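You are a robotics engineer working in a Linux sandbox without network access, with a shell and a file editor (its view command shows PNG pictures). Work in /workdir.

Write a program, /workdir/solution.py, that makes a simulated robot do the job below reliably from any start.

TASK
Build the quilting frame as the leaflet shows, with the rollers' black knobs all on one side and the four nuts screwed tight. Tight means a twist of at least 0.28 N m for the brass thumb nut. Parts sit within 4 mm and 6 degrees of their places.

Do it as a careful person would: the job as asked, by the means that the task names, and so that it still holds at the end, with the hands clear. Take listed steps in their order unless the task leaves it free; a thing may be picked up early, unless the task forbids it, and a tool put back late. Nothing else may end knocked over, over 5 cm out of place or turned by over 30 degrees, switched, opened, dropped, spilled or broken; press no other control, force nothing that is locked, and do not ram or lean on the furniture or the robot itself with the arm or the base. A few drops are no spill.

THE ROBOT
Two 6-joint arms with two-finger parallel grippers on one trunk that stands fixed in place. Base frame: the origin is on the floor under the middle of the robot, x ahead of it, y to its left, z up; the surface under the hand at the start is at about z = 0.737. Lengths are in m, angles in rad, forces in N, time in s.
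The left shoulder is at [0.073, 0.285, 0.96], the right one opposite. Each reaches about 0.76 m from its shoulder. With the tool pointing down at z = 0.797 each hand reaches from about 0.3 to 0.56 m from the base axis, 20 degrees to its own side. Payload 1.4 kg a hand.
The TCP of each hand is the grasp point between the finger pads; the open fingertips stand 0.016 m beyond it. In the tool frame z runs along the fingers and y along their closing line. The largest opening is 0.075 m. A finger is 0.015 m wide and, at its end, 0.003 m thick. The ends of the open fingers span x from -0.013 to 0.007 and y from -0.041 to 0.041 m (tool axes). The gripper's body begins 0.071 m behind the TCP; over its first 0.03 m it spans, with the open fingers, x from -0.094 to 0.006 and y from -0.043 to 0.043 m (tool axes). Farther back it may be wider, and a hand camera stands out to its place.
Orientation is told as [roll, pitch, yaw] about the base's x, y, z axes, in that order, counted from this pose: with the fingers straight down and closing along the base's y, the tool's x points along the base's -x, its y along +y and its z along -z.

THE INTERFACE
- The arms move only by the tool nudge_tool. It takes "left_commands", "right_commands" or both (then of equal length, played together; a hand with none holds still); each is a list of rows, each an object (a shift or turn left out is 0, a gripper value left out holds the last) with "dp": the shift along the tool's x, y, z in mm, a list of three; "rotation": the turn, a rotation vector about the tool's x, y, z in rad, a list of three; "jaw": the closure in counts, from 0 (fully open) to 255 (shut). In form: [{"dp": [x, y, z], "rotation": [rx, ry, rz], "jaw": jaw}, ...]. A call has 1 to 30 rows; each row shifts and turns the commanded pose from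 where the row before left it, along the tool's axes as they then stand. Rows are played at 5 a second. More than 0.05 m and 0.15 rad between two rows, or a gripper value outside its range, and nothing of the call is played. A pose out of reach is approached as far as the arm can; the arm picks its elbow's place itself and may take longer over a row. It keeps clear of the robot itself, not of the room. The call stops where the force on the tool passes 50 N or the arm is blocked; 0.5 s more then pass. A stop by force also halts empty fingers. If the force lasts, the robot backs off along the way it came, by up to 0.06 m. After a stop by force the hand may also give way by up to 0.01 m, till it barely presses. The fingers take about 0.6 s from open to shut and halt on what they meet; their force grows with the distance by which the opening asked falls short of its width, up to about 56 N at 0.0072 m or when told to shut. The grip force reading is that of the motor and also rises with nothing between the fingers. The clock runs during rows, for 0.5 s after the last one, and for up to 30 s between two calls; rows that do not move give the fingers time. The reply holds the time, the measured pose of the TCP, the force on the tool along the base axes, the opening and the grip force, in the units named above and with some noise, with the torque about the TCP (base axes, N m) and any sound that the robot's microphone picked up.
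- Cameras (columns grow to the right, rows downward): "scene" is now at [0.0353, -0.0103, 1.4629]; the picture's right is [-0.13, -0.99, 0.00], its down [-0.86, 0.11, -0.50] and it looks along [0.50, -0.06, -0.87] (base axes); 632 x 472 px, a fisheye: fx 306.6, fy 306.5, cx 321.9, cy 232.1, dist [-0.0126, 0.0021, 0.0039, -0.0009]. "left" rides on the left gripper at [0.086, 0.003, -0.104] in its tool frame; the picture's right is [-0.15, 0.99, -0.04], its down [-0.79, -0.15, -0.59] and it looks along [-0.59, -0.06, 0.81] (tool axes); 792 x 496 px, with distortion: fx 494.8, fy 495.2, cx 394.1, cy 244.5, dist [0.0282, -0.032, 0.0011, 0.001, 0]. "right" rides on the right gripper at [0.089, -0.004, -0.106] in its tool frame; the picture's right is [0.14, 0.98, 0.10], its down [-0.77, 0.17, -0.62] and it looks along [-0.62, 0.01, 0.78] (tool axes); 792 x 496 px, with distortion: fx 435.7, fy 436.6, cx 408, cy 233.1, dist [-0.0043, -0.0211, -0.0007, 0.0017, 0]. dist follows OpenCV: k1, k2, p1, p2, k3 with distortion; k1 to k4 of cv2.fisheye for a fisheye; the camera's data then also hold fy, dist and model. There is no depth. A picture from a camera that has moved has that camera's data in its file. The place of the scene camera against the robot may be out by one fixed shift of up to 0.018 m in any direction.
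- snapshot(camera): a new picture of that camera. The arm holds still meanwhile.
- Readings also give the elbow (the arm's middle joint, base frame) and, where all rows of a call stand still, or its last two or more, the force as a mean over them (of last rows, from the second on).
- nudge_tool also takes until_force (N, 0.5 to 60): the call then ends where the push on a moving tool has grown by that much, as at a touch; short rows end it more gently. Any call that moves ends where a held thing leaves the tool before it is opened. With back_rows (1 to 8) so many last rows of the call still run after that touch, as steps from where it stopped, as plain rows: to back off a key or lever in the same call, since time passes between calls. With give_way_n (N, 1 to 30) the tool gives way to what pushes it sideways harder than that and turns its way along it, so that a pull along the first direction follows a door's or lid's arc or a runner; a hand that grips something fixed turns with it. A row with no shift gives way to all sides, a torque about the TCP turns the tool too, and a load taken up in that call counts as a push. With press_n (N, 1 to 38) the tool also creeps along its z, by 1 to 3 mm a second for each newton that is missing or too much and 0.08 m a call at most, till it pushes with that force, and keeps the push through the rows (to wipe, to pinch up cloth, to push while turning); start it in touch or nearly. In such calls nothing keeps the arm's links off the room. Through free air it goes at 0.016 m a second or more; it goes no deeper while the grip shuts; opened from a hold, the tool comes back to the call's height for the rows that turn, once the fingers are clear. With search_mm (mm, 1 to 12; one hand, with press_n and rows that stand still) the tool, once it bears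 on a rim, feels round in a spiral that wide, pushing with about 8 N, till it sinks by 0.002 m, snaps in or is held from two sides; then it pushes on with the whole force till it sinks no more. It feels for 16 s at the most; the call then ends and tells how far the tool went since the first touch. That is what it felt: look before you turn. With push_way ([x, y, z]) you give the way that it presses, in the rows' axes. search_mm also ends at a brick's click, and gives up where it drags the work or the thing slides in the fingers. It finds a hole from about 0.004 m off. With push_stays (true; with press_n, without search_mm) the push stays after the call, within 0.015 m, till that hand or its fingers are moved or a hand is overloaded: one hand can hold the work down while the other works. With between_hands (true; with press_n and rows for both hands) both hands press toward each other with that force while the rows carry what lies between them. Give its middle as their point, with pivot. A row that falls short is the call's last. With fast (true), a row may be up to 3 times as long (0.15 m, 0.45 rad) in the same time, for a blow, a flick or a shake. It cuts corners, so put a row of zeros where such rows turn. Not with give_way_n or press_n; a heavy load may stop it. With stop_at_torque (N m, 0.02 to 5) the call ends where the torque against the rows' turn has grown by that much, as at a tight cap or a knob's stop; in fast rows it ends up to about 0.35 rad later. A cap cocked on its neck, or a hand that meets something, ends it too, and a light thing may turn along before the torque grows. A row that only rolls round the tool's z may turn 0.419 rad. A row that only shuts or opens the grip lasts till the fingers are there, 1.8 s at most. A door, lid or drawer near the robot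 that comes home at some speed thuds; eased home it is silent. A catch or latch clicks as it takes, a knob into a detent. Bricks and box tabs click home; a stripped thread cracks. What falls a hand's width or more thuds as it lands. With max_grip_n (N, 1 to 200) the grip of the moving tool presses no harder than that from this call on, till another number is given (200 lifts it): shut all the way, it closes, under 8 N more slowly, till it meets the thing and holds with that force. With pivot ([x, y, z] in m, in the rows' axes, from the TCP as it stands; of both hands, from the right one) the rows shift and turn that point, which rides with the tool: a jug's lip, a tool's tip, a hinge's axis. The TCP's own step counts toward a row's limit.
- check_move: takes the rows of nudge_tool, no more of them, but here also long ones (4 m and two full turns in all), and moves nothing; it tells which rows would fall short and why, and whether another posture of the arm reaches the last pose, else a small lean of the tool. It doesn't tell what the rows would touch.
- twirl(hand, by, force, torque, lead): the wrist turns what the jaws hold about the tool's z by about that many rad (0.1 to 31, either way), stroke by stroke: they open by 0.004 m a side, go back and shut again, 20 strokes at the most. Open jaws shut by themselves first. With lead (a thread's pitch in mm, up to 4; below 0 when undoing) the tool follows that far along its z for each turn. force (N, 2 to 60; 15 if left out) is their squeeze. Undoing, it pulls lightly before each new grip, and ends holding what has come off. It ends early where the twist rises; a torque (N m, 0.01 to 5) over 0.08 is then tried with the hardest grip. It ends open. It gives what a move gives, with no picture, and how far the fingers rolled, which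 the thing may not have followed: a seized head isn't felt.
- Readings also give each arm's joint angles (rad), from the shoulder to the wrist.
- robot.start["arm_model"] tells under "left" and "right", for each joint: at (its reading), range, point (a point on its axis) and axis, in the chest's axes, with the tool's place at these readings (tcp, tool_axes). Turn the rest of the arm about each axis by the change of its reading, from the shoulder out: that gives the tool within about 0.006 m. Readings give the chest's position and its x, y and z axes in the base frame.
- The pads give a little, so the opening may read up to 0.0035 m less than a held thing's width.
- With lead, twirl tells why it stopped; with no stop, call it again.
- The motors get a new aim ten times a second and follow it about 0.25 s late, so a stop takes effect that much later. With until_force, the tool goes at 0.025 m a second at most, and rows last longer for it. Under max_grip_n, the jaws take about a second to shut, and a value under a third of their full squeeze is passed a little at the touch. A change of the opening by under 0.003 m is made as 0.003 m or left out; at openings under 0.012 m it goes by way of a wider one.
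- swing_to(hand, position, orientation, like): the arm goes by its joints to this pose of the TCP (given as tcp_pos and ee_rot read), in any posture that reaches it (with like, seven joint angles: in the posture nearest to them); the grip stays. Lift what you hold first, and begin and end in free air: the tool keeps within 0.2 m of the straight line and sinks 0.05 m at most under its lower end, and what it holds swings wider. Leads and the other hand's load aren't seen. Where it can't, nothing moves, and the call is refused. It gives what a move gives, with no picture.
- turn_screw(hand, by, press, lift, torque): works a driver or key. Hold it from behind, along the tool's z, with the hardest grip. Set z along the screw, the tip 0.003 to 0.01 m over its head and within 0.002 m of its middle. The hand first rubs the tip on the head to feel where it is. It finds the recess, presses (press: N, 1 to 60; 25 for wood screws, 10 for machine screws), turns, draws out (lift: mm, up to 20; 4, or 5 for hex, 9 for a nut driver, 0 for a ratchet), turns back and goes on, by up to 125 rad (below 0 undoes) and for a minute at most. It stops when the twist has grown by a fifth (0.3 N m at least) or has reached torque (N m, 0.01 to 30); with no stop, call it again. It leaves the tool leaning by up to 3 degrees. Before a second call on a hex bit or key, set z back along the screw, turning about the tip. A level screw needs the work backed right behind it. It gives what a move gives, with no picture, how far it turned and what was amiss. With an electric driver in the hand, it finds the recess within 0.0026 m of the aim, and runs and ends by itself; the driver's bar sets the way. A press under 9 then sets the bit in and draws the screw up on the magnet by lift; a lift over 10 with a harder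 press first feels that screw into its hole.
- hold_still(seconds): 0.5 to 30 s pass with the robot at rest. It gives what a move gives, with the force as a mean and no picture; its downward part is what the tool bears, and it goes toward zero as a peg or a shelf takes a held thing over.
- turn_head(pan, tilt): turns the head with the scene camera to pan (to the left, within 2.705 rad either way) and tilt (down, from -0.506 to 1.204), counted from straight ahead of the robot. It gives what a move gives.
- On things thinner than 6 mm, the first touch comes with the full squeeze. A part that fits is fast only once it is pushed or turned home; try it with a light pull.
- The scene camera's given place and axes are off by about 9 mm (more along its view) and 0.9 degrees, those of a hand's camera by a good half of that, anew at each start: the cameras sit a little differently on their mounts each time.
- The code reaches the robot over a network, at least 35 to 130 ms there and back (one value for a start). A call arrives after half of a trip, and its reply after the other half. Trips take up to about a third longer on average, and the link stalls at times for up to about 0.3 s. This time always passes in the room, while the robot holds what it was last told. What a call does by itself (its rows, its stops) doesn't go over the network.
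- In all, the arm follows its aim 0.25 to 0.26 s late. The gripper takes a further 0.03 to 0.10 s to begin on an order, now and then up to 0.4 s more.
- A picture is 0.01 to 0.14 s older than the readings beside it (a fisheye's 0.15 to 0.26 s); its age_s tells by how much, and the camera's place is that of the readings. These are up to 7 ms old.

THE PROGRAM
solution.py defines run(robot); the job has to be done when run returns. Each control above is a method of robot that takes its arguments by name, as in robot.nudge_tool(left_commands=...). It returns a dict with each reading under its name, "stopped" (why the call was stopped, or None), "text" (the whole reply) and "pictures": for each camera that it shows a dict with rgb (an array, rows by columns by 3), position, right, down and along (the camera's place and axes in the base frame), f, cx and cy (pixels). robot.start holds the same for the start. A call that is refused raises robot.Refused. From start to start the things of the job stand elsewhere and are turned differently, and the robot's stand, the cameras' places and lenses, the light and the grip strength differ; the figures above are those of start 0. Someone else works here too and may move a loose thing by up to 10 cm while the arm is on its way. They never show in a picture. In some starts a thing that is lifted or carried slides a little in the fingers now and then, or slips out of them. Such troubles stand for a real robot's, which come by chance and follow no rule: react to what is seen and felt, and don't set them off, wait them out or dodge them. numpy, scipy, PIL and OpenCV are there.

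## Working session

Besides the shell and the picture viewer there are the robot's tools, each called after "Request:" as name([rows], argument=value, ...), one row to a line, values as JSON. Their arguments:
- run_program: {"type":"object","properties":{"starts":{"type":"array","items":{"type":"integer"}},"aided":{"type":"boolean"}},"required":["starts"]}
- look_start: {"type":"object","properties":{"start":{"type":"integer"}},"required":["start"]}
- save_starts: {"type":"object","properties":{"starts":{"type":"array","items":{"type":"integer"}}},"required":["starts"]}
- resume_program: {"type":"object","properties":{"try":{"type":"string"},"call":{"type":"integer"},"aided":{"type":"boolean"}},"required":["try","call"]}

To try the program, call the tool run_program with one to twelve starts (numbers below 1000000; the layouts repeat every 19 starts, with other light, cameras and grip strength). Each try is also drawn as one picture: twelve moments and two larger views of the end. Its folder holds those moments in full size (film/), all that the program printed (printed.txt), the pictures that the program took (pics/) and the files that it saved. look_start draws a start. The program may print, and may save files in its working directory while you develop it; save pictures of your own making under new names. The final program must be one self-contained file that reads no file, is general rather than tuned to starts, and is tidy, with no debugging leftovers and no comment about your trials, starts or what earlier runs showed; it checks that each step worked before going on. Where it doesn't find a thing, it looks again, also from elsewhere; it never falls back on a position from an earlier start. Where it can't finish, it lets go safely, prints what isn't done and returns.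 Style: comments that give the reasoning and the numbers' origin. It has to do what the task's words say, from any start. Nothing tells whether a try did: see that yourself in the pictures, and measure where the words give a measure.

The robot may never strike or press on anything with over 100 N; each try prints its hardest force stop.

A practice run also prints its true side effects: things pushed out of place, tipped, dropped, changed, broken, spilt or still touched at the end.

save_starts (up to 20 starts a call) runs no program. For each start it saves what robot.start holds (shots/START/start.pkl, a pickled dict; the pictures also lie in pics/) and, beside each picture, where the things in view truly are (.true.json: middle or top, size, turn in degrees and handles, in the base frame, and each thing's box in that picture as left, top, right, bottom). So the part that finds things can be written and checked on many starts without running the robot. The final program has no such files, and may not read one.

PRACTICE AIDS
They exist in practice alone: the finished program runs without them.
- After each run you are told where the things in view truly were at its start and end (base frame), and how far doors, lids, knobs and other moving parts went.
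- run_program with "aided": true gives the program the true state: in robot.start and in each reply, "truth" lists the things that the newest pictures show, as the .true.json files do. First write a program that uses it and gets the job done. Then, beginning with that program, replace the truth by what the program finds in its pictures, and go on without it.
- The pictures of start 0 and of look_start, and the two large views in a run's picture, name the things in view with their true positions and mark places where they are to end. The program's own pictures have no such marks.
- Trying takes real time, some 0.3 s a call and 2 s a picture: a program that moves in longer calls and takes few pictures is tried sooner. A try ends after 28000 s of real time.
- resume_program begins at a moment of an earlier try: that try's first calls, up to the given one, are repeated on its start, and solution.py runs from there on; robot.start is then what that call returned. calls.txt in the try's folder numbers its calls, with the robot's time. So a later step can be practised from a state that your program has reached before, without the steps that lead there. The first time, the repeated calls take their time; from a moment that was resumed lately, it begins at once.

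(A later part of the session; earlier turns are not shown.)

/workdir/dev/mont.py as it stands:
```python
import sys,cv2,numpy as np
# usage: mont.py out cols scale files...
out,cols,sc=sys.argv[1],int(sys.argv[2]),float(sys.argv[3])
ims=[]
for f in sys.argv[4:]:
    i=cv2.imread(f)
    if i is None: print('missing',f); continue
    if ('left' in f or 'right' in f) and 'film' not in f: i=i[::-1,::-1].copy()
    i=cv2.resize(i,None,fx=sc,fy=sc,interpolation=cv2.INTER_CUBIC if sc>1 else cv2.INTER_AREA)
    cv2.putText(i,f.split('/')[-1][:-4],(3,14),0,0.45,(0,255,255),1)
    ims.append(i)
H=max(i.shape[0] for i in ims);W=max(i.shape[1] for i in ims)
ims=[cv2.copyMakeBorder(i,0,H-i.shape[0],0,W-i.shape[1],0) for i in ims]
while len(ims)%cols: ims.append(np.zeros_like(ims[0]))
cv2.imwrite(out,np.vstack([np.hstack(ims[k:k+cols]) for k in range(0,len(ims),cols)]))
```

View /workdir/start0/pics/000_scene.png

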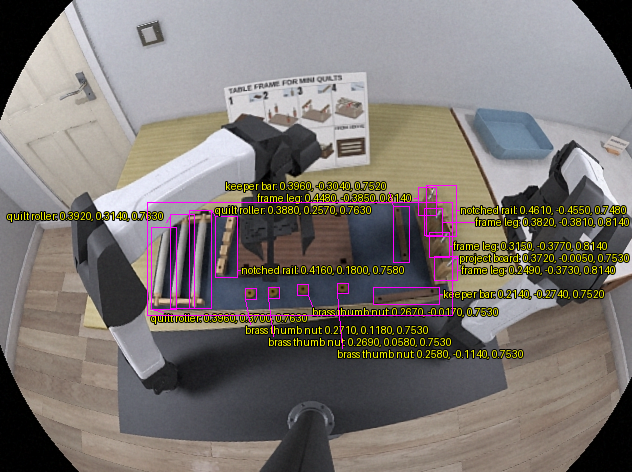

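```bash
cd /workdir; ls runs runs/020_start3; cat runs/020_start3/printed.txt | cut -c1-250 | head -80; du -sh runs; df -h /workdir | tail -1
```

```text
runs:
002_start1
003_start0
004_start0
005_start0
006_start6
007_start6
008_start0
009_start0
010_start0
011_start0
012_start3
015_start3
016_start3
017_start3
018_start3
019_start3
020_start3

runs/020_start3:
calls.txt
dbg
film
film.png
log.pkl
pics
printed.txt
solution.py
  look #674 left cam 0.6mm 0.19deg s=0.9589 f=0.87 (0.4s)  rai7:0.47/20 rol8:0.11/14
  look #676 left cam 1.1mm 0.12deg s=0.9589 f=0.86 (0.3s) 
    back [0.584, 0.178, 0.886] -74.0 0 leg 175.0 kp 177.0 M [0.05, 0.13, 0.14] [12.8 -5.3  0.8] g 0 op 42.1 yaw 10.6 miss [ 0.6 -2.9 -5.3] lagT 0.03
    set [0.584, 0.178, 0.886] -74.0 0 leg 175.0 kp 177.0 M [0.01, -0.01, 0.11] [-0.3 -1.4 -0.3] g 0 op 42.1 yaw 10.2 miss [-0.2 -0.1 -0.2] lagT -0.06
    turn [0.584, 0.178, 0.886] -74.0 0 leg 175.0 kp 177.0 M [0.05, 0.14, 0.15] [11.2 -5.   0. ] g 0 op 42.1 yaw 5.1 miss [ 0.1  0.7 -1.5] lagT -0.06
    turn [0.584, 0.178, 0.886] -74.0 0 leg 175.0 kp 177.0 M [0.08, 0.12, 0.17] [ 8.8 -4.5 -0.8] g 0 op 42.1 yaw 0.2 miss [ 0.1  0.6 -1.4] lagT -0.05
    turn [0.584, 0.178, 0.886] -74.0 0 leg 175.0 kp 177.0 M [0.0, 0.14, 0.18] [ 9.5 -4.4 -0.1] g 0 op 42.1 yaw -5.0 miss [ 0.5 -0.6 -1.4] lagT 0.07
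    turn [0.584, 0.178, 0.886] -74.0 0 leg 175.0 kp 177.0 M [0.02, 0.16, 0.15] [12.8 -4.3  0.5] g 0 op 42.1 yaw -9.8 miss [ 1.2  0.2 -0.7] lagT -0.01
    turn [0.584, 0.178, 0.886] -74.0 0 leg 175.0 kp 177.0 M [0.05, 0.02, 0.17] [11.2 -4.3 -1.3] g 0 op 42.1 yaw -14.6 miss [ 1.  -0.2 -0.8] lagT 0.07
    turn [0.584, 0.178, 0.886] -74.0 0 leg 175.0 kp 177.0 M [-0.01, -0.15, 0.17] [-0.8 -1.3 -6.4] g 0 op 42.1 yaw -20.1 miss [ 0.7  0.4 -0.4] lagT -0.05
    turn [0.584, 0.178, 0.886] -74.0 0 leg 175.0 kp 177.0 M [-0.01, -0.13, 0.15] [-10.8   1.4  -2.1] g 0 op 42.1 yaw -25.1 miss [2.6 0.6 2.9] lagT -0.09
    turn [0.584, 0.178, 0.886] -74.0 0 leg 175.0 kp 177.0 M [-0.01, -0.13, 0.15] [-12.3   1.3  -1.4] g 0 op 42.1 yaw -29.8 miss [1.7 0.5 0.1] lagT 0.01
    open [0.584, 0.178, 0.886] -74.0 0 leg 175.0 kp 177.0 M [0.0, 0.01, -0.03] [-3.8  0.6 -0.6] g 0 op 42.1 yaw -30.0 miss [1.6 0.2 0.6] lagT -0.52
  look #690 left cam 0.9mm 0.07deg s=0.9589 f=0.83 (0.1s) 
    back [0.584, 0.178, 0.886] -74.0 0 leg 175.0 kp 177.0 M [-0.07, -0.09, -0.18] [-11.6   5.2  -1.7] g 0 op 42.1 yaw 10.3 miss [2.9 2.3 1.6] lagT -0.99
    set [0.584, 0.178, 0.886] -74.0 0 leg 175.0 kp 177.0 M [-0.01, 0.14, 0.07] [ 3.8 -1.5  2. ] g 0 op 42.1 yaw 9.0 miss [-1.8  0.  -0.2] lagT -0.26
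    shut 12 [0.584, 0.179, 0.886] -74.0 0 leg 175.0 kp 177.0 M [-0.03, 0.06, 0.07] [ 3.3 -1.9  1.3] g 14 op 25.2 yaw 9.0 miss [-0.8  0.1 -2. ] lagT -0.27
    turn [0.584, 0.178, 0.886] -75.0 0 leg 175.0 kp 177.0 M [0.02, 0.12, 0.29] [10.3 -6.2  0.8] g 14 op 25.2 yaw 5.6 miss [-0.4  0.1 -3.1] lagT 0.25
    turn [0.584, 0.178, 0.886] -75.0 0 leg 175.0 kp 177.0 M [0.04, 0.15, 0.38] [12.1 -5.8  0.2] g 13 op 25.2 yaw 1.4 miss [ 0.3  0.3 -3.2] lagT 0.34
    turn [0.584, 0.178, 0.886] -75.0 0 leg 175.0 kp 177.0 M [0.05, 0.21, 0.42] [12.9 -5.6 -0.6] g 13 op 25.2 yaw -3.7 miss [ 1.4  0.3 -3. ] lagT 0.19
    turn [0.584, 0.178, 0.886] -75.0 0 leg 175.0 kp 177.0 M [-0.07, -0.13, 0.35] [ 8.1 -3.7 -3. ] g 13 op 25.2 yaw -8.7 miss [ 1.1  0.3 -3.1] lagT 0.24
    turn [0.584, 0.178, 0.886] -75.0 0 leg 175.0 kp 177.0 M [-0.05, 0.02, 0.31] [ 6.  -2.6 -3.6] g 12 op 24.8 yaw -13.6 miss [ 0.9  0.2 -3. ] lagT 0.34
    turn [0.584, 0.179, 0.886] -76.0 0 leg 175.0 kp 177.0 M [-0.02, -0.15, 0.38] [ 3.7 -1.7 -5. ] g 14 op 25.2 yaw -18.5 miss [ 1.7  0.3 -2.2] lagT 0.36
    turn [0.583, 0.179, 0.886] -76.0 0 leg 175.0 kp 177.0 M [-0.01, -0.08, 0.4] [-10.7   1.   -0.1] g 13 op 25.2 yaw -23.0 miss [ 0.5  0.6 -2.6] lagT 0.36
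    turn [0.583, 0.179, 0.886] -76.0 0 leg 175.0 kp 177.0 M [-0.01, -0.1, 0.33] [-12.5   0.3   0.1] g 14 op 25.2 yaw -28.4 miss [ 1.1  0.1 -2.5] lagT 0.32
    open [0.584, 0.179, 0.886] -76.0 0 leg 175.0 kp 177.0 M [0.08, 0.1, 0.01] [ 3.7 -1.2  1.1] g 0 op 42.5 yaw -28.3 miss [ 1.3  0.3 -2.3] lagT -0.42
  look #706 left cam 0.2mm 0.05deg s=0.9589 f=0.82 (0.3s) 
    back [0.584, 0.179, 0.886] -76.0 0 leg 175.0 kp 177.0 M [-0.05, -0.12, -0.14] [-10.9   5.4  -2.6] g 0 op 42.5 yaw 10.2 miss [-0.4  2.2 -1.3] lagT -0.95
    set [0.584, 0.179, 0.886] -76.0 0 leg 175.0 kp 177.0 M [0.04, 0.08, -0.16] [3.  0.8 0.1] g 0 op 42.5 yaw 10.9 miss [0.1 1.3 0.7] lagT -0.90
    shut 20 [0.584, 0.179, 0.886] -75.0 0 leg 175.0 kp 177.0 M [-0.04, -0.08, -0.12] [1.1 0.5 0.2] g 20 op 25.2 yaw 11.1 miss [-0.   0.6  0.7] lagT -0.76
    turn [0.584, 0.178, 0.886] -76.0 0 leg 174.0 kp 176.0 M [0.03, 0.12, 0.38] [10.7 -5.2  0.8] g 19 op 24.8 yaw 5.8 miss [ 0.8 -0.5 -0.4] lagT 0.27
    turn [0.584, 0.178, 0.886] -76.0 0 leg 174.0 kp 176.0 M [0.06, 0.13, 0.45] [ 8.7 -4.8  0.4] g 18 op 24.8 yaw 1.7 miss [ 1.3  0.1 -0.3] lagT 0.44
    turn [0.584, 0.178, 0.886] -78.0 0 leg 174.0 kp 176.0 M [0.05, 0.26, 0.5] [12.1 -5.4  0.4] g 19 op 24.8 yaw -2.7 miss [ 2.2  0.3 -0.6] lagT 0.49
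    turn [0.584, 0.179, 0.886] -80.0 0 leg 174.0 kp 176.0 M [0.02, 0.11, 0.44] [13.7 -5.7 -0.6] g 19 op 24.8 yaw -8.2 miss [ 1.1  0.4 -0.7] lagT 0.42
    turn [0.584, 0.178, 0.886] -81.0 0 leg 174.0 kp 176.0 M [-0.09, -0.17, 0.37] [ 3.9 -2.7 -3.1] g 19 op 24.8 yaw -13.8 miss [ 1.1  0.2 -0.6] lagT 0.34
    turn [0.584, 0.179, 0.886] -81.0 0 leg 175.0 kp 176.0 M [0.0, -0.04, 0.45] [-8.1  0.3 -4.4] g 19 op 24.8 yaw -18.5 miss [ 0.6  0.4 -0.6] lagT 0.41
    turn [0.584, 0.179, 0.886] -81.0 0 leg 174.0 kp 176.0 M [-0.03, -0.16, 0.41] [-12.9   0.5   0.3] g 18 op 24.8 yaw -22.9 miss [ 0.1  0.7 -0.2] lagT 0.47
    turn [0.584, 0.179, 0.886] -82.0 0 leg 174.0 kp 176.0 M [-0.01, -0.12, 0.52] [-13.3   0.6   0.2] g 19 op 24.8 yaw -27.8 miss [ 0.9  0.3 -0.6] lagT 0.50
    open [0.584, 0.178, 0.886] -81.0 0 leg 175.0 kp 177.0 M [0.02, 0.04, -0.03] [-0.3  0.4 -0.1] g 0 op 41.8 yaw -27.8 miss [ 1.2  0.7 -0.3] lagT -0.45
  look #720 left cam 0.5mm 0.10deg s=0.9589 f=0.83 (0.3s) 
    back [0.584, 0.178, 0.886] -81.0 0 leg -93.0 kp 177.0 M [-0.09, -0.09, -0.15] [-11.2   6.   -0.9] g 0 op 41.8 yaw 10.4 miss [0.4 1.7 0.1] lagT -0.92
    set [0.584, 0.178, 0.886] -81.0 0 leg -93.0 kp 177.0 M [0.04, 0.02, 0.17] [0.5 0.2 0.2] g 0 op 41.8 yaw 9.4 miss [-0.5  0.2  0.2] lagT -0.20
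    shut 30 [0.583, 0.178, 0.886] -81.0 0 leg -93.0 kp 177.0 M [0.03, 0.06, 0.11] [-2.9  2.5 -0.5] g 25 op 24.8 yaw 9.3 miss [-0.6 -0.1  0.2] lagT -0.23
    turn [0.584, 0.178, 0.886] -82.0 0 leg -93.0 kp 176.0 M [0.04, 0.19, 0.36] [10.6 -5.7  1.8] g 31 op 24.8 yaw 5.9 miss [-0.3 -0.7 -0.2] lagT 0.34
    turn [0.584, 0.179, 0.886] -82.0 0 leg -93.0 kp 176.0 M [0.09, 0.26, 0.51] [11.7 -5.5  1. ] g 31 op 24.8 yaw 2.2 miss [ 0.9  0.8 -0.3] lagT 0.52
    turn [0.584, 0.179, 0.886] -82.0 0 leg -93.0 kp 176.0 M [0.06, 0.16, 0.5] [11.8 -4.8  0. ] g 30 op 24.5 yaw -2.7 miss [ 1.9  0.8 -0.3] lagT 0.45
    turn [0.584, 0.179, 0.886] -84.0 0 leg -93.0 kp 175.0 M [0.03, 0.0, 0.6] [11.5 -5.6 -0.2] g 30 op 24.8 yaw -7.0 miss [ 1.4  0.8 -0.4] lagT 0.64
    turn [0.584, 0.179, 0.886] -88.0 1 leg -93.0 kp 175.0 M [0.07, 0.32, 0.67] [13.5 -4.6  0.3] g 30 op 24.8 yaw -11.4 miss [ 1.6  1.1 -0.4] lagT 0.79
    turn [0.584, 0.179, 0.886] -91.0 1 leg -93.0 kp 175.0 M [0.02, -0.14, 0.71] [-7.4 -0.3 -3.3] g 31 op 24.8 yaw -15.9 miss [ 1.2  1.4 -0.6] lagT 0.94
    turn [0.584, 0.179, 0.886] -94.0 1 leg -93.0 kp 175.0 M [-0.08, -0.14, 0.47] [-11.2   1.5   0.2] g 30 op 24.8 yaw -22.0 miss [ 1.1  1.3 -0.1] lagT 0.66
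    turn [0.584, 0.179, 0.886] -94.0 0 leg -93.0 kp 175.0 M [-0.02, -0.13, 0.41] [-13.6   0.6   0.5] g 30 op 24.8 yaw -27.9 miss [ 0.5  1.3 -0.2] lagT 0.40
    open [0.584, 0.178, 0.886] -93.0 0 leg -93.0 kp 177.0 M [0.01, 0.04, 0.01] [ 1.9 -0.2  0.8] g 0 op 41.8 yaw -27.8 miss [0.8 1.8 0.2] lagT -0.40
  look #734 left cam 1.4mm 0.24deg s=0.9589 f=0.85 (0.3s) 
    back [0.584, 0.178, 0.886] -93.0 0 leg -93.0 kp 177.0 M [-0.04, -0.1, -0.16] [-12.1   6.5  -2.3] g 0 op 41.8 yaw 10.4 miss [0.1 1.3 0.6] lagT -0.92
    set [0.584, 0.178, 0.886] -93.0 0 leg -93.0 kp 177.0 M [-0.04, -0.1, -0.16] [-12.1   6.5  -2.3] g 0 op 41.8 yaw 10.4 miss [0.1 1.3 0.6] lagT -0.92
    shut 200 [0.584, 0.18, 0.886] -92.0 1 leg -93.0 kp 177.0 M [-0.06, -0.1, -0.1] [-9.5  4.6 -0.1] g 52 op 24.5 yaw 10.8 miss [0.1 1.8 0.9] lagT -0.79
    turn [0.584, 0.179, 0.886] -94.0 1 leg -93.0 kp 175.0 M [0.12, 0.16, 0.61] [11.9 -6.4  0.1] g 52 op 24.5 yaw 7.3 miss [0.7 0.5 0.5] lagT 0.66
    turn [0.584, 0.179, 0.886] -95.0 1 leg -93.0 kp 175.0 M [0.1, 0.22, 0.8] [11.9 -6.8  0.8] g 52 op 24.5 yaw 3.9 miss [1.7 1.2 0.5] lagT 0.91
    turn [0.584, 0.18, 0.886] -96.0 1 leg -93.0 kp 175.0 M [0.05, 0.17, 0.72] [12.3 -6.3  0.7] g 52 op 24.8 yaw -1.2 miss [2.6 1.6 0.7] lagT 0.77
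    turn [0.584, 0.179, 0.886] -96.0 1 leg -93.0 kp 175.0 M [0.03, 0.16, 0.61] [10.6 -5.4  0.1] g 52 op 24.8 yaw -6.8 miss [2.5 0.9 0.4] lagT 0.66
    turn [0.584, 0.179, 0.886] -96.0 1 leg -93.0 kp 175.0 M [-0.09, -0.16, 0.46] [-6.9 -0.4 -4.6] g 52 op 24.8 yaw -12.3 miss [2.4 0.5 0.3] lagT 0.51
    turn [0.584, 0.179, 0.886] -96.0 0 leg -93.0 kp 175.0 M [-0.09, -0.17, 0.55] [-12.9   0.2  -0.4] g 53 op 24.5 yaw -17.3 miss [1.3 0.2 0.4] lagT 0.62
    turn [0.584, 0.179, 0.886] -97.0 1 leg -93.0 kp 175.0 M [-0.02, -0.13, 0.76] [-10.6  -0.3  -0.8] g 52 op 24.5 yaw -21.2 miss [1.2 0.3 0.4] lagT 0.88
    turn [0.584, 0.179, 0.886] -97.0 1 leg -93.0 kp 175.0 M [-0.03, -0.1, 0.7] [-13.1   0.3  -0.1] g 52 op 24.5 yaw -26.2 miss [1.  0.8 0.5] lagT 0.79
    open [0.584, 0.178, 0.886] -96.0 0 leg -93.0 kp 177.0 M [-0.03, 0.06, 0.02] [ 4.6 -1.7 -0.3] g 0 op 42.5 yaw -26.1 miss [1.3 1.1 1.2] lagT -0.41
  look #746 left cam 0.6mm 0.58deg s=0.9589 f=0.80 (0.4s)  leg2:0.49/9
412M	runs
/dev/vda        252G  2.2G   80G   3% /
```

```bash
cd /workdir; tail -22 runs/015_start3/printed.txt | cut -c1-250; head -24 runs/016_start3/printed.txt | cut -c1-220; ls -la --time-style=full-iso runs/012_start3 runs/015_start3 runs/016_start3| grep -v "^total"; tail -1 runs/012_start3/calls.txt; tail -1 runs/015_start3/calls.txt;  tail -1 runs/016_start3/calls.txt
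```

```text
  look #444 right cam 0.8mm 0.20deg s=0.9571 f=0.82 (1.2s)  leg4:0.51/18 kee12:0.82/38 ERR[-0.5  0.1  0. ] tilt 1/0.3
      seen 1.3
      wiggled -0.5
  look #449 right cam 0.6mm 0.18deg s=0.9571 f=0.88 (0.2s)  leg4:0.60/17
      sits [ 0.  -0.6  0.5  0.7 -1.7  0. ] 0.7877020098081179
  look #454 left cam 1.3mm 0.07deg s=0.9571 f=0.77 (0.2s) 
  look #458 right cam 1.5mm 0.18deg s=0.9571 f=0.84 (0.3s) 
  look #461 left cam 0.7mm 0.14deg s=0.9571 f=0.81 (0.1s) 
  look #463 left cam 1.2mm 0.08deg s=0.9571 f=0.79 (0.2s) 
TAKE nut 11 left True 30.000000000099238 0.02584046581440657
  look #468 left cam 0.7mm 0.48deg s=0.9570 f=0.85 (0.2s) 
  look #470 left cam 0.5mm 0.07deg s=0.9571 f=0.86 (0.8s)  leg3:0.62/10
  look #477 left cam 0.2mm 0.17deg s=0.9571 f=0.83 (0.9s)  bas1:0.61/40 nut13:0.82/44 ERR[-0.2  0.4 -0.8] tilt 1/0.6
  look #479 left cam 1.0mm 0.56deg s=0.9572 f=0.77 (1.9s)  leg2:0.56/19 rai7:0.31/17 nut13:0.76/50 ERR[-0.6  0.2  0.1] tilt 0/1.0
  look #481 left cam 1.4mm 0.19deg s=0.9572 f=0.79 (0.5s)  rai7:0.54/20 nut13:0.80/48 ERR[-0.   0.3  0.5] tilt 0/0.5
  look #485 left cam 0.4mm 0.06deg s=0.9573 f=0.81 (0.5s)  rai7:0.49/19 nut13:0.79/49 ERR[ 0.   0.  -0.4] tilt 0/0.7
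      lower -2.2 2.0
  look #487 left cam 1.1mm 0.18deg s=0.9573 f=0.79 (0.1s)  rai7:0.59/23 nut13:0.84/50 ERR[-0.2  1.3  0.5] tilt 0/0.9
      seen 2.3
      wiggled 1.4
  look #492 left cam 0.8mm 0.33deg s=0.9572 f=0.86 (0.5s)  nut13:0.75/53[0.5 0.6 1.5][ 0.2  0.2 -0. ]
      sits [ 0.5  0.5  1.4  3.1  2.9 -0. ] 0.7465337001294176
  look #492 left cam 0.8mm 0.33deg s=0.9572 f=0.86 (0.4s)  nut13:0.76/53[0.5 0.6 1.5][ 0.2  0.2 -0. ]
left 40.0 56.7736870901738 -83.22631290982619 0.00815412724977016
  look #495 left cam 5.3mm 0.36deg s=0.9581 f=0.84 (0.4s)  boa0:0.62/26 bas1:0.70/13[0.2 1.3 0. ][ 0.  0. -0.]
  look #497 left cam 1.5mm 0.07deg s=0.9581 f=0.84 (0.9s)  leg5:0.49/20 rai7:0.62/26
    back [0.583, 0.178, 0.895] 23.0 0 keeper [0.511, 0.181, 0.874] 177.0 gap 8.5 Mz -0.18 [-15.1   9.8  -3.5] open 43.6 yaw 56.7 miss [ 1.8  1.1  0.5 -7.5 -1.3 -4.4]
  look #499 left cam 4.4mm 0.58deg s=0.9582 f=0.86 (0.4s)  rai7:0.56/17 rol8:0.38/9 kee11:0.65/36
    set [0.583, 0.178, 0.895] 23.0 0 keeper [0.511, 0.181, 0.874] 177.0 gap 8.5 Mz -0.18 [-9.2  4.8 -2. ] open 43.6 yaw 57.3 miss [ 0.1 -0.3  0.3 -4.7 -2.7 -4. ]
    shut [0.586, 0.177, 0.895] 23.0 2 keeper [0.513, 0.18, 0.874] 177.0 gap 8.5 Mz -0.01 [ 5.5 -4.7  3. ] open 25.2 yaw 57.7 miss [  2.1  -1.    0.7  -8.1 -11.6 -11.8]
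    turned 0 [0.582, 0.178, 0.894] -116.0 0 keeper [0.512, 0.181, 0.874] 177.0 gap 8.5 Mz 0.21 [-14.9  -1.4  -0.2] open 25.2 yaw -82.1 miss [ 0.2  1.1 -1.  -0.3  9.6 -8. ]
  look #506 left cam 1.7mm 0.36deg s=0.9584 f=0.85 (0.9s)  leg5:0.59/16 rai7:0.64/27
    back [0.583, 0.178, 0.894] -116.0 0 keeper [0.512, 0.181, 0.874] 177.0 gap 8.0 Mz -0.18 [-15.8   9.9  -4.2] open 42.1 yaw 56.7 miss [ 0.7  1.2  1.5 -5.8  0.6 -2.2]
  look #508 left cam 1.4mm 0.27deg s=0.9585 f=0.87 (0.4s)  leg2:0.56/6 rai7:0.46/19 rol8:0.17/11 kee11:0.57/37
    set [0.583, 0.178, 0.894] -116.0 0 keeper [0.512, 0.181, 0.874] 177.0 gap 8.0 Mz 0.08 [ 4.9 -1.   1.7] open 42.1 yaw 56.3 miss [ 0.4  0.6 -0.9  9.9 -0.9  4. ]
    shut [0.584, 0.178, 0.894] -116.0 0 keeper [0.512, 0.181, 0.874] 177.0 gap 8.0 Mz 0.03 [-0.4  1.9  0. ] open 25.2 yaw 56.2 miss [ 0.2  0.6 -1.3 11.9  0.2  5.7]
    turned 1 [0.583, 0.178, 0.894] 105.0 0 keeper [0.512, 0.181, 0.874] 177.0 gap 8.0 Mz 0.25 [-17.7  -0.8  -0.5] open 25.2 yaw -82.8 miss [-0.5 -0.5 -3.1  7.6  2.6 -1.3]
  look #516 left cam 1.5mm 0.15deg s=0.9586 f=0.84 (0.9s)  leg5:0.53/20 rai7:0.64/27
    back [0.583, 0.178, 0.894] 105.0 0 keeper [0.511, 0.181, 0.874] 177.0 gap 7.6 Mz -0.17 [-9.5  6.3 -1.6] open 42.1 yaw 56.9 miss [ 0.9  0.7 -1.  -1.9  3.6  1.6]
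  look #518 left cam 1.1mm 0.12deg s=0.9587 f=0.87 (0.4s)  leg2:0.45/7 rai7:0.45/21 rol8:0.15/12
    set [0.583, 0.178, 0.894] 105.0 0 keeper [0.511, 0.181, 0.874] 177.0 gap 7.6 Mz -0.17 [-9.5  6.3 -1.6] open 42.1 yaw 57.0 miss [ 1.3  1.3 -0.1 -4.1  2.7 -0. ]
    shut [0.584, 0.179, 0.894] 106.0 0 keeper [0.511, 0.181, 0.874] 178.0 gap 7.6 Mz -0.02 [11.2 -5.7  7.4] open 25.2 yaw 57.3 miss [ 1.6  2.2  4.4 10.  -6.9 -0.3]
    turned 2 [0.583, 0.178, 0.893] -34.0 0 keeper [0.512, 0.181, 0.874] 178.0 gap 7.6 Mz 0.25 [-17.7  -0.6   0.3] open 25.2 yaw -82.5 miss [ 0.7 -1.   3.1 -3.1 -0.3 -0.1]
    back [0.583, 0.178, 0.893] -33.0 0 keeper [0.512, 0.181, 0.874] 177.0 gap 7.1 Mz -0.19 [-14.4  10.1  -3.5] open 42.1 yaw 57.0 miss [ 1.   2.4  2.5 -7.  -1.1 -4. ]
  look #524 left cam 0.2mm 0.03deg s=0.9587 f=0.87 (0.4s)  rai7:0.51/17 rol8:0.18/11
    set [0.583, 0.178, 0.893] -33.0 0 keeper [0.512, 0.181, 0.874] 177.0 gap 7.0 Mz -0.00 [-7.6  4.4 -3.2] open 42.1 yaw 57.4 miss [  1.2  -0.7   6.6 -16.   -5.  -10.6]
runs/012_start3:
drwxr-xr-x  5 agent agent    4096 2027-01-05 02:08:49.862142319 +0000 .
drwxr-xr-x 19 agent agent    4096 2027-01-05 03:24:56.570334935 +0000 ..
-rw-r--r--  1 agent agent    5230 1970-01-01 00:00:00.000000000 +0000 calls.txt
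drwxr-xr-x  2 agent agent    4096 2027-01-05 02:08:10.286140649 +0000 dbg
drwxr-xr-x  2 agent agent    4096 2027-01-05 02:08:49.842142318 +0000 film
-rw-r--r--  1 agent agent 1337258 1970-01-01 00:00:00.000000000 +0000 film.png
-rw-r--r--  1 agent agent  974636 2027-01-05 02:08:13.359197174 +0000 log.pkl
drwxr-xr-x  2 agent agent    4096 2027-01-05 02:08:09.339463409 +0000 pics
-rw-r--r--  1 agent agent   10058 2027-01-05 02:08:40.034141904 +0000 printed.txt
-rw-r--r--  1 agent agent     105 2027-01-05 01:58:18.272840545 +0000 solution.py

runs/015_start3:
drwxr-xr-x  5 agent agent    4096 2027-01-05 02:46:48.858238443 +0000 .
drwxr-xr-x 19 agent agent    4096 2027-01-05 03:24:56.570334935 +0000 ..
-rw-r--r--  1 agent agent   10890 1970-01-01 00:00:00.000000000 +0000 calls.txt
drwxr-xr-x  2 agent agent    4096 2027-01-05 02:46:33.622237800 +0000 dbg
drwxr-xr-x  2 agent agent    4096 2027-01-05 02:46:48.838238442 +0000 film
-rw-r--r--  1 agent agent 1297674 1970-01-01 00:00:00.000000000 +0000 film.png
-rw-r--r--  1 agent agent 1025241 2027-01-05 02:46:33.086237778 +0000 log.pkl
drwxr-xr-x  2 agent agent    4096 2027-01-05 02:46:33.076604569 +0000 pics
-rw-r--r--  1 agent agent    8096 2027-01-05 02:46:33.628668934 +0000 printed.txt
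-rw-r--r--  1 agent agent     474 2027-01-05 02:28:39.451762923 +0000 solution.py

runs/016_start3:
drwxr-xr-x  5 agent agent    4096 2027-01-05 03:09:00.234294598 +0000 .
drwxr-xr-x 19 agent agent    4096 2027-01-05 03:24:56.570334935 +0000 ..
-rw-r--r--  1 agent agent   15182 1970-01-01 00:00:00.000000000 +0000 calls.txt
drwxr-xr-x  2 agent agent    4096 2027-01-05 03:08:36.182293584 +0000 dbg
drwxr-xr-x  2 agent agent    4096 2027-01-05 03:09:00.214294597 +0000 film
-rw-r--r--  1 agent agent 1252739 1970-01-01 00:00:00.000000000 +0000 film.png
-rw-r--r--  1 agent agent  786723 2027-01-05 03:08:35.638293561 +0000 log.pkl
drwxr-xr-x  2 agent agent    4096 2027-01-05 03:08:35.627690480 +0000 pics
-rw-r--r--  1 agent agent   16735 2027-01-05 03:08:36.138293582 +0000 printed.txt
-rw-r--r--  1 agent agent    1971 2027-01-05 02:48:00.650701937 +0000 solution.py
240 479.2 s nudge_tool
492 948.3 s snapshot
674 1350.0 s snapshot
```

```bash
cd /workdir; python3 - <<'E'
import glob,os,numpy as np
for run in ('012_start3','015_start3','016_start3'):
    L=[l.split() for l in open('runs/%s/calls.txt'%run)]
    L=[l for l in L if l and l[0].isdigit()]
    t=np.array([float(l[1]) for l in L]); names=[l[3] for l in L]
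    d=np.diff(np.r_[0,t])
    for n in set(names):
        k=[i for i,x in enumerate(names) if x==n]
        print(run,n,len(k),'%.0f s'%d[k].sum())
    fs=sorted(glob.glob('runs/%s/pics/*.png'%run))
    print(len(fs),[ (os.path.basename(f),int(os.path.getmtime(f))%10000) for f in fs[::8]])
E
sed -n 495,530p runs/016_start3/calls.txt; nproc; ps aux --sort=-%cpu | head -5
```

```text
012_start3 turn_head 1 1 s
012_start3 nudge_tool 171 471 s
012_start3 snapshot 68 7 s
71 [('000_left.png', 0), ('019_scene.png', 0), ('054_left.png', 0), ('089_right.png', 0), ('124_right.png', 0), ('161_left.png', 0), ('186_left.png', 0), ('221_right.png', 0), ('249_left.png', 0)]
015_start3 turn_head 1 1 s
015_start3 nudge_tool 355 933 s
015_start3 snapshot 136 14 s
69 [('276_left.png', 0), ('306_right.png', 0), ('338_left.png', 0), ('375_left.png', 0), ('404_left.png', 0), ('437_left.png', 0), ('463_right.png', 0), ('496_right.png', 0), ('528_left.png', 0)]
016_start3 turn_head 1 1 s
016_start3 nudge_tool 511 1333 s
016_start3 snapshot 162 16 s
27 [('543_left.png', 0), ('577_left.png', 0), ('647_left.png', 0), ('716_left.png', 0)]
495 954.2 s snapshot
496 956.5 s nudge_tool
497 956.6 s snapshot
498 963.3 s nudge_tool
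499 963.4 s snapshot
500 965.0 s nudge_tool
501 966.1 s nudge_tool
502 968.2 s nudge_tool
503 974.2 s nudge_tool
504 975.2 s nudge_tool
505 976.2 s nudge_tool
506 976.3 s snapshot
507 982.9 s nudge_tool
508 983.0 s snapshot
509 984.4 s nudge_tool
510 985.6 s nudge_tool
511 986.6 s nudge_tool
512 988.7 s nudge_tool
513 994.3 s nudge_tool
514 995.3 s nudge_tool
515 996.3 s nudge_tool
516 996.4 s snapshot
517 1002.9 s nudge_tool
518 1003.0 s snapshot
519 1005.4 s nudge_tool
520 1011.1 s nudge_tool
521 1012.1 s nudge_tool
522 1013.1 s nudge_tool
523 1018.5 s nudge_tool
524 1018.6 s snapshot
525 1020.0 s nudge_tool
526 1021.0 s nudge_tool
527 1022.0 s nudge_tool
528 1024.0 s nudge_tool
529 1029.7 s nudge_tool
530 1030.7 s nudge_tool
2
USER       PID %CPU %MEM    VSZ   RSS TTY      STAT START   TIME COMMAND
root         1  0.2  0.3  65240 13216 ?        S<Ll 00:55   0:23 /process_api --firecracker-init --addr 0.0.0.0:2024 --max-ws-buffer-size 32768 --block-local-connections --log-vsock-port 5002 --control-vsock-port 5001 --listen-vsock-port 2024 --tcp-readiness-only --auth-required
root      3766  0.1  0.0      0     0 ?        I    03:38   0:00 [kdamond.0]
root      2833  0.0  0.0      0     0 ?        I    02:22   0:00 [kworker/1:1-events]
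```

```bash
cd /workdir; cat dev/stats.py; cut -c1-200 runs/012_start3/printed.txt | tail -62
```

```text
import json,glob,numpy as np
for lay in range(19):
  for s in range(lay,60,19):
    T={}
    for f in glob.glob('/workdir/shots/%d/pics/*.true.json'%s):
        j=json.load(open(f)); j=j if isinstance(j,list) else j['things']
        for t in j: T[(t['name'],tuple(t['centre']))]=t
    o='%2d %2d'%(lay,s)
    T=list(T.values())
    for nm in ('project board','notched rail','keeper bar'):
        for t in T:
            if t['name']==nm: o+=' %s(%d,%d y%d t%d)'%(nm[0].upper(),t['centre'][0]*1000,t['centre'][1]*1000,t['yaw'],t['tilt'])
    o+=' rol'+str([int(t['yaw']) for t in T if t['name']=='quilt roller'])+' nut'+str([t['tilt'] for t in T if t['name']=='brass thumb nut'])+' leg'+str(max([t['tilt'] for t in T if t['name']=='frame leg']+[0]))
    o+=' s%.3f'%([t['size'][0] for t in T if t['name']=='quilt roller'][0]/.302)
    print(o)
  look #175 right cam 1.7mm 0.35deg s=0.9576 f=0.88 (0.6s) 
  look #177 right cam 0.5mm 0.06deg s=0.9575 f=0.87 (0.6s)  leg5:0.64/82
  look #186 right cam 0.8mm 0.05deg s=0.9574 f=0.86 (0.6s)  leg5:0.68/105 ERR[ 0.9 -0.2 -1.1] tilt 1/0.1
  look #188 right cam 1.5mm 0.44deg s=0.9577 f=0.86 (0.8s)  leg5:0.71/81[-0.2  0.1  0.2][-0.   1.1 -0.2] ERR[ 0.   0.8 -1.2] tilt 1/1.3
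  look #190 right cam 0.4mm 0.08deg s=0.9578 f=0.82 (0.8s)  leg5:0.70/78 ERR[-0.   1.4 -1.1] tilt 1/0.4
  look #192 right cam 0.4mm 0.05deg s=0.9579 f=0.83 (0.9s)  leg5:0.72/78 ERR[ 0.   1.3 -1.2] tilt 0/0.5
  look #195 right cam 0.3mm 0.04deg s=0.9579 f=0.87 (0.8s)  leg5:0.72/71 ERR[ 0.2  1.4 -1.2] tilt 0/0.7
      lower 8.5 8.5
      lower -2.5 -0.8
      lower -3.0 -0.8
  look #199 right cam 1.0mm 0.14deg s=0.9579 f=0.86 (0.8s)  leg2:0.65/21 leg5:0.72/67[ 0.6  0.1 -2. ][-0.3 -0.8 -0.4] rol9:0.14/7 ERR[ 0.1 -0.1  1.2] tilt 1/1.0
      seen 1.9
      wiggled 2.3
      lower -3.0 1.6
  look #202 right cam 0.4mm 0.11deg s=0.9579 f=0.88 (0.8s)  leg5:0.73/69 ERR[-0.1 -0.6  0.9] tilt 0/0.1
      seen 1.6
      wiggled 0.6
  look #207 right cam 0.3mm 0.05deg s=0.9579 f=0.87 (2.2s)  leg5:0.70/73[-0.1 -0.1  1.1][ 0.4  0.  -0.9] rol10:0.64/11
      sits [ -0.1  -0.1   1.    7.6  -0.2 -16.5] 0.7049726814588656
TAKE rail 4 left True 15.000000000213843 0.019158765090482425
  look #212 left cam 0.7mm 0.14deg s=0.9578 f=0.83 (0.3s) 
  look #214 left cam 0.7mm 0.08deg s=0.9578 f=0.83 (0.9s) 
  look #220 left cam 1.0mm 0.16deg s=0.9577 f=0.68 (0.8s)  rai7:0.63/95 ERR[-0.6 -0.4 -0.3] tilt 1/0.5
  look #222 left cam 2.5mm 0.16deg s=0.9577 f=0.74 (0.8s)  rai7:0.63/81 ERR[-0.2  0.5 -0.7] tilt 1/0.4
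  look #224 left cam 0.4mm 0.09deg s=0.9577 f=0.71 (0.8s)  rai7:0.63/76 ERR[-0.8 -0.1  0.2] tilt 1/0.2
  look #229 left cam 0.4mm 0.05deg s=0.9577 f=0.73 (0.8s)  rai7:0.63/76 ERR[-0.1  0.2 -0.1] tilt 1/0.5
      lower 36.3 36.4
      lower 25.4 24.5
      lower 13.5 11.8
      lower 0.8 0.0
      lower -3.0 -0.1
  look #235 left cam 1.3mm 0.21deg s=0.9576 f=0.73 (0.9s)  rai7:0.63/61 ERR[ 0.3 -0.4 -0.2] tilt 1/0.1
      seen 0.3
  look #239 left cam 0.6mm 0.06deg s=0.9576 f=0.85 (0.9s)  bas1:0.87/27[ 1.3 -0.2 -0. ][-0.  -0.   0.1] rai7:0.74/51[ 0.  -1.3 -1.7][ 0.4 -0.8 -0. ]
      sits [ -0.   -1.2  -1.6   6.5 -15.1  -0. ] 0.7378542003192323
Trying again, as no way to get a rail to its place.
Trying again, as no way to get a rail to its place.
Trying again, as no way to get a rail to its place.
Trying again, as no way to get a rail to its place.
Trying again, as no way to get a rail to its place.
Trying again, as no way to get a rail to its place.
Traceback (most recent call last):
  File "solution.py", line 4, in run
    start(robot).build()
    ~~~~~~~~~~~~~~~~~~^^
  File "/workdir/dev/sol.py", line 1932, in build
    self.persist(self.fill, place)
    ~~~~~~~~~~~~^^^^^^^^^^^^^^^^^^
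  File "/workdir/dev/sol.py", line 1926, in persist
    raise reason
  File "/workdir/dev/sol.py", line 1922, in persist
    return step(*arguments)
  File "/workdir/dev/sol.py", line 1900, in fill
    arm, grip, target, part = self.choose(place)
                              ~~~~~~~~~~~^^^^^^^
  File "/workdir/dev/sol.py", line 1748, in choose
    raise Trouble(f'no way to get a {place.kind} to its place')
sol.Trouble: no way to get a rail to its place
```

```bash
cd /workdir; python3 dev/mont.py pics/a.png 2 1.0 runs/012_start3/dbg/0220.jpg runs/012_start3/dbg/0229.jpg runs/012_start3/dbg/0195.jpg runs/016_start3/dbg/0524.jpg
```

```text
(no output)
```

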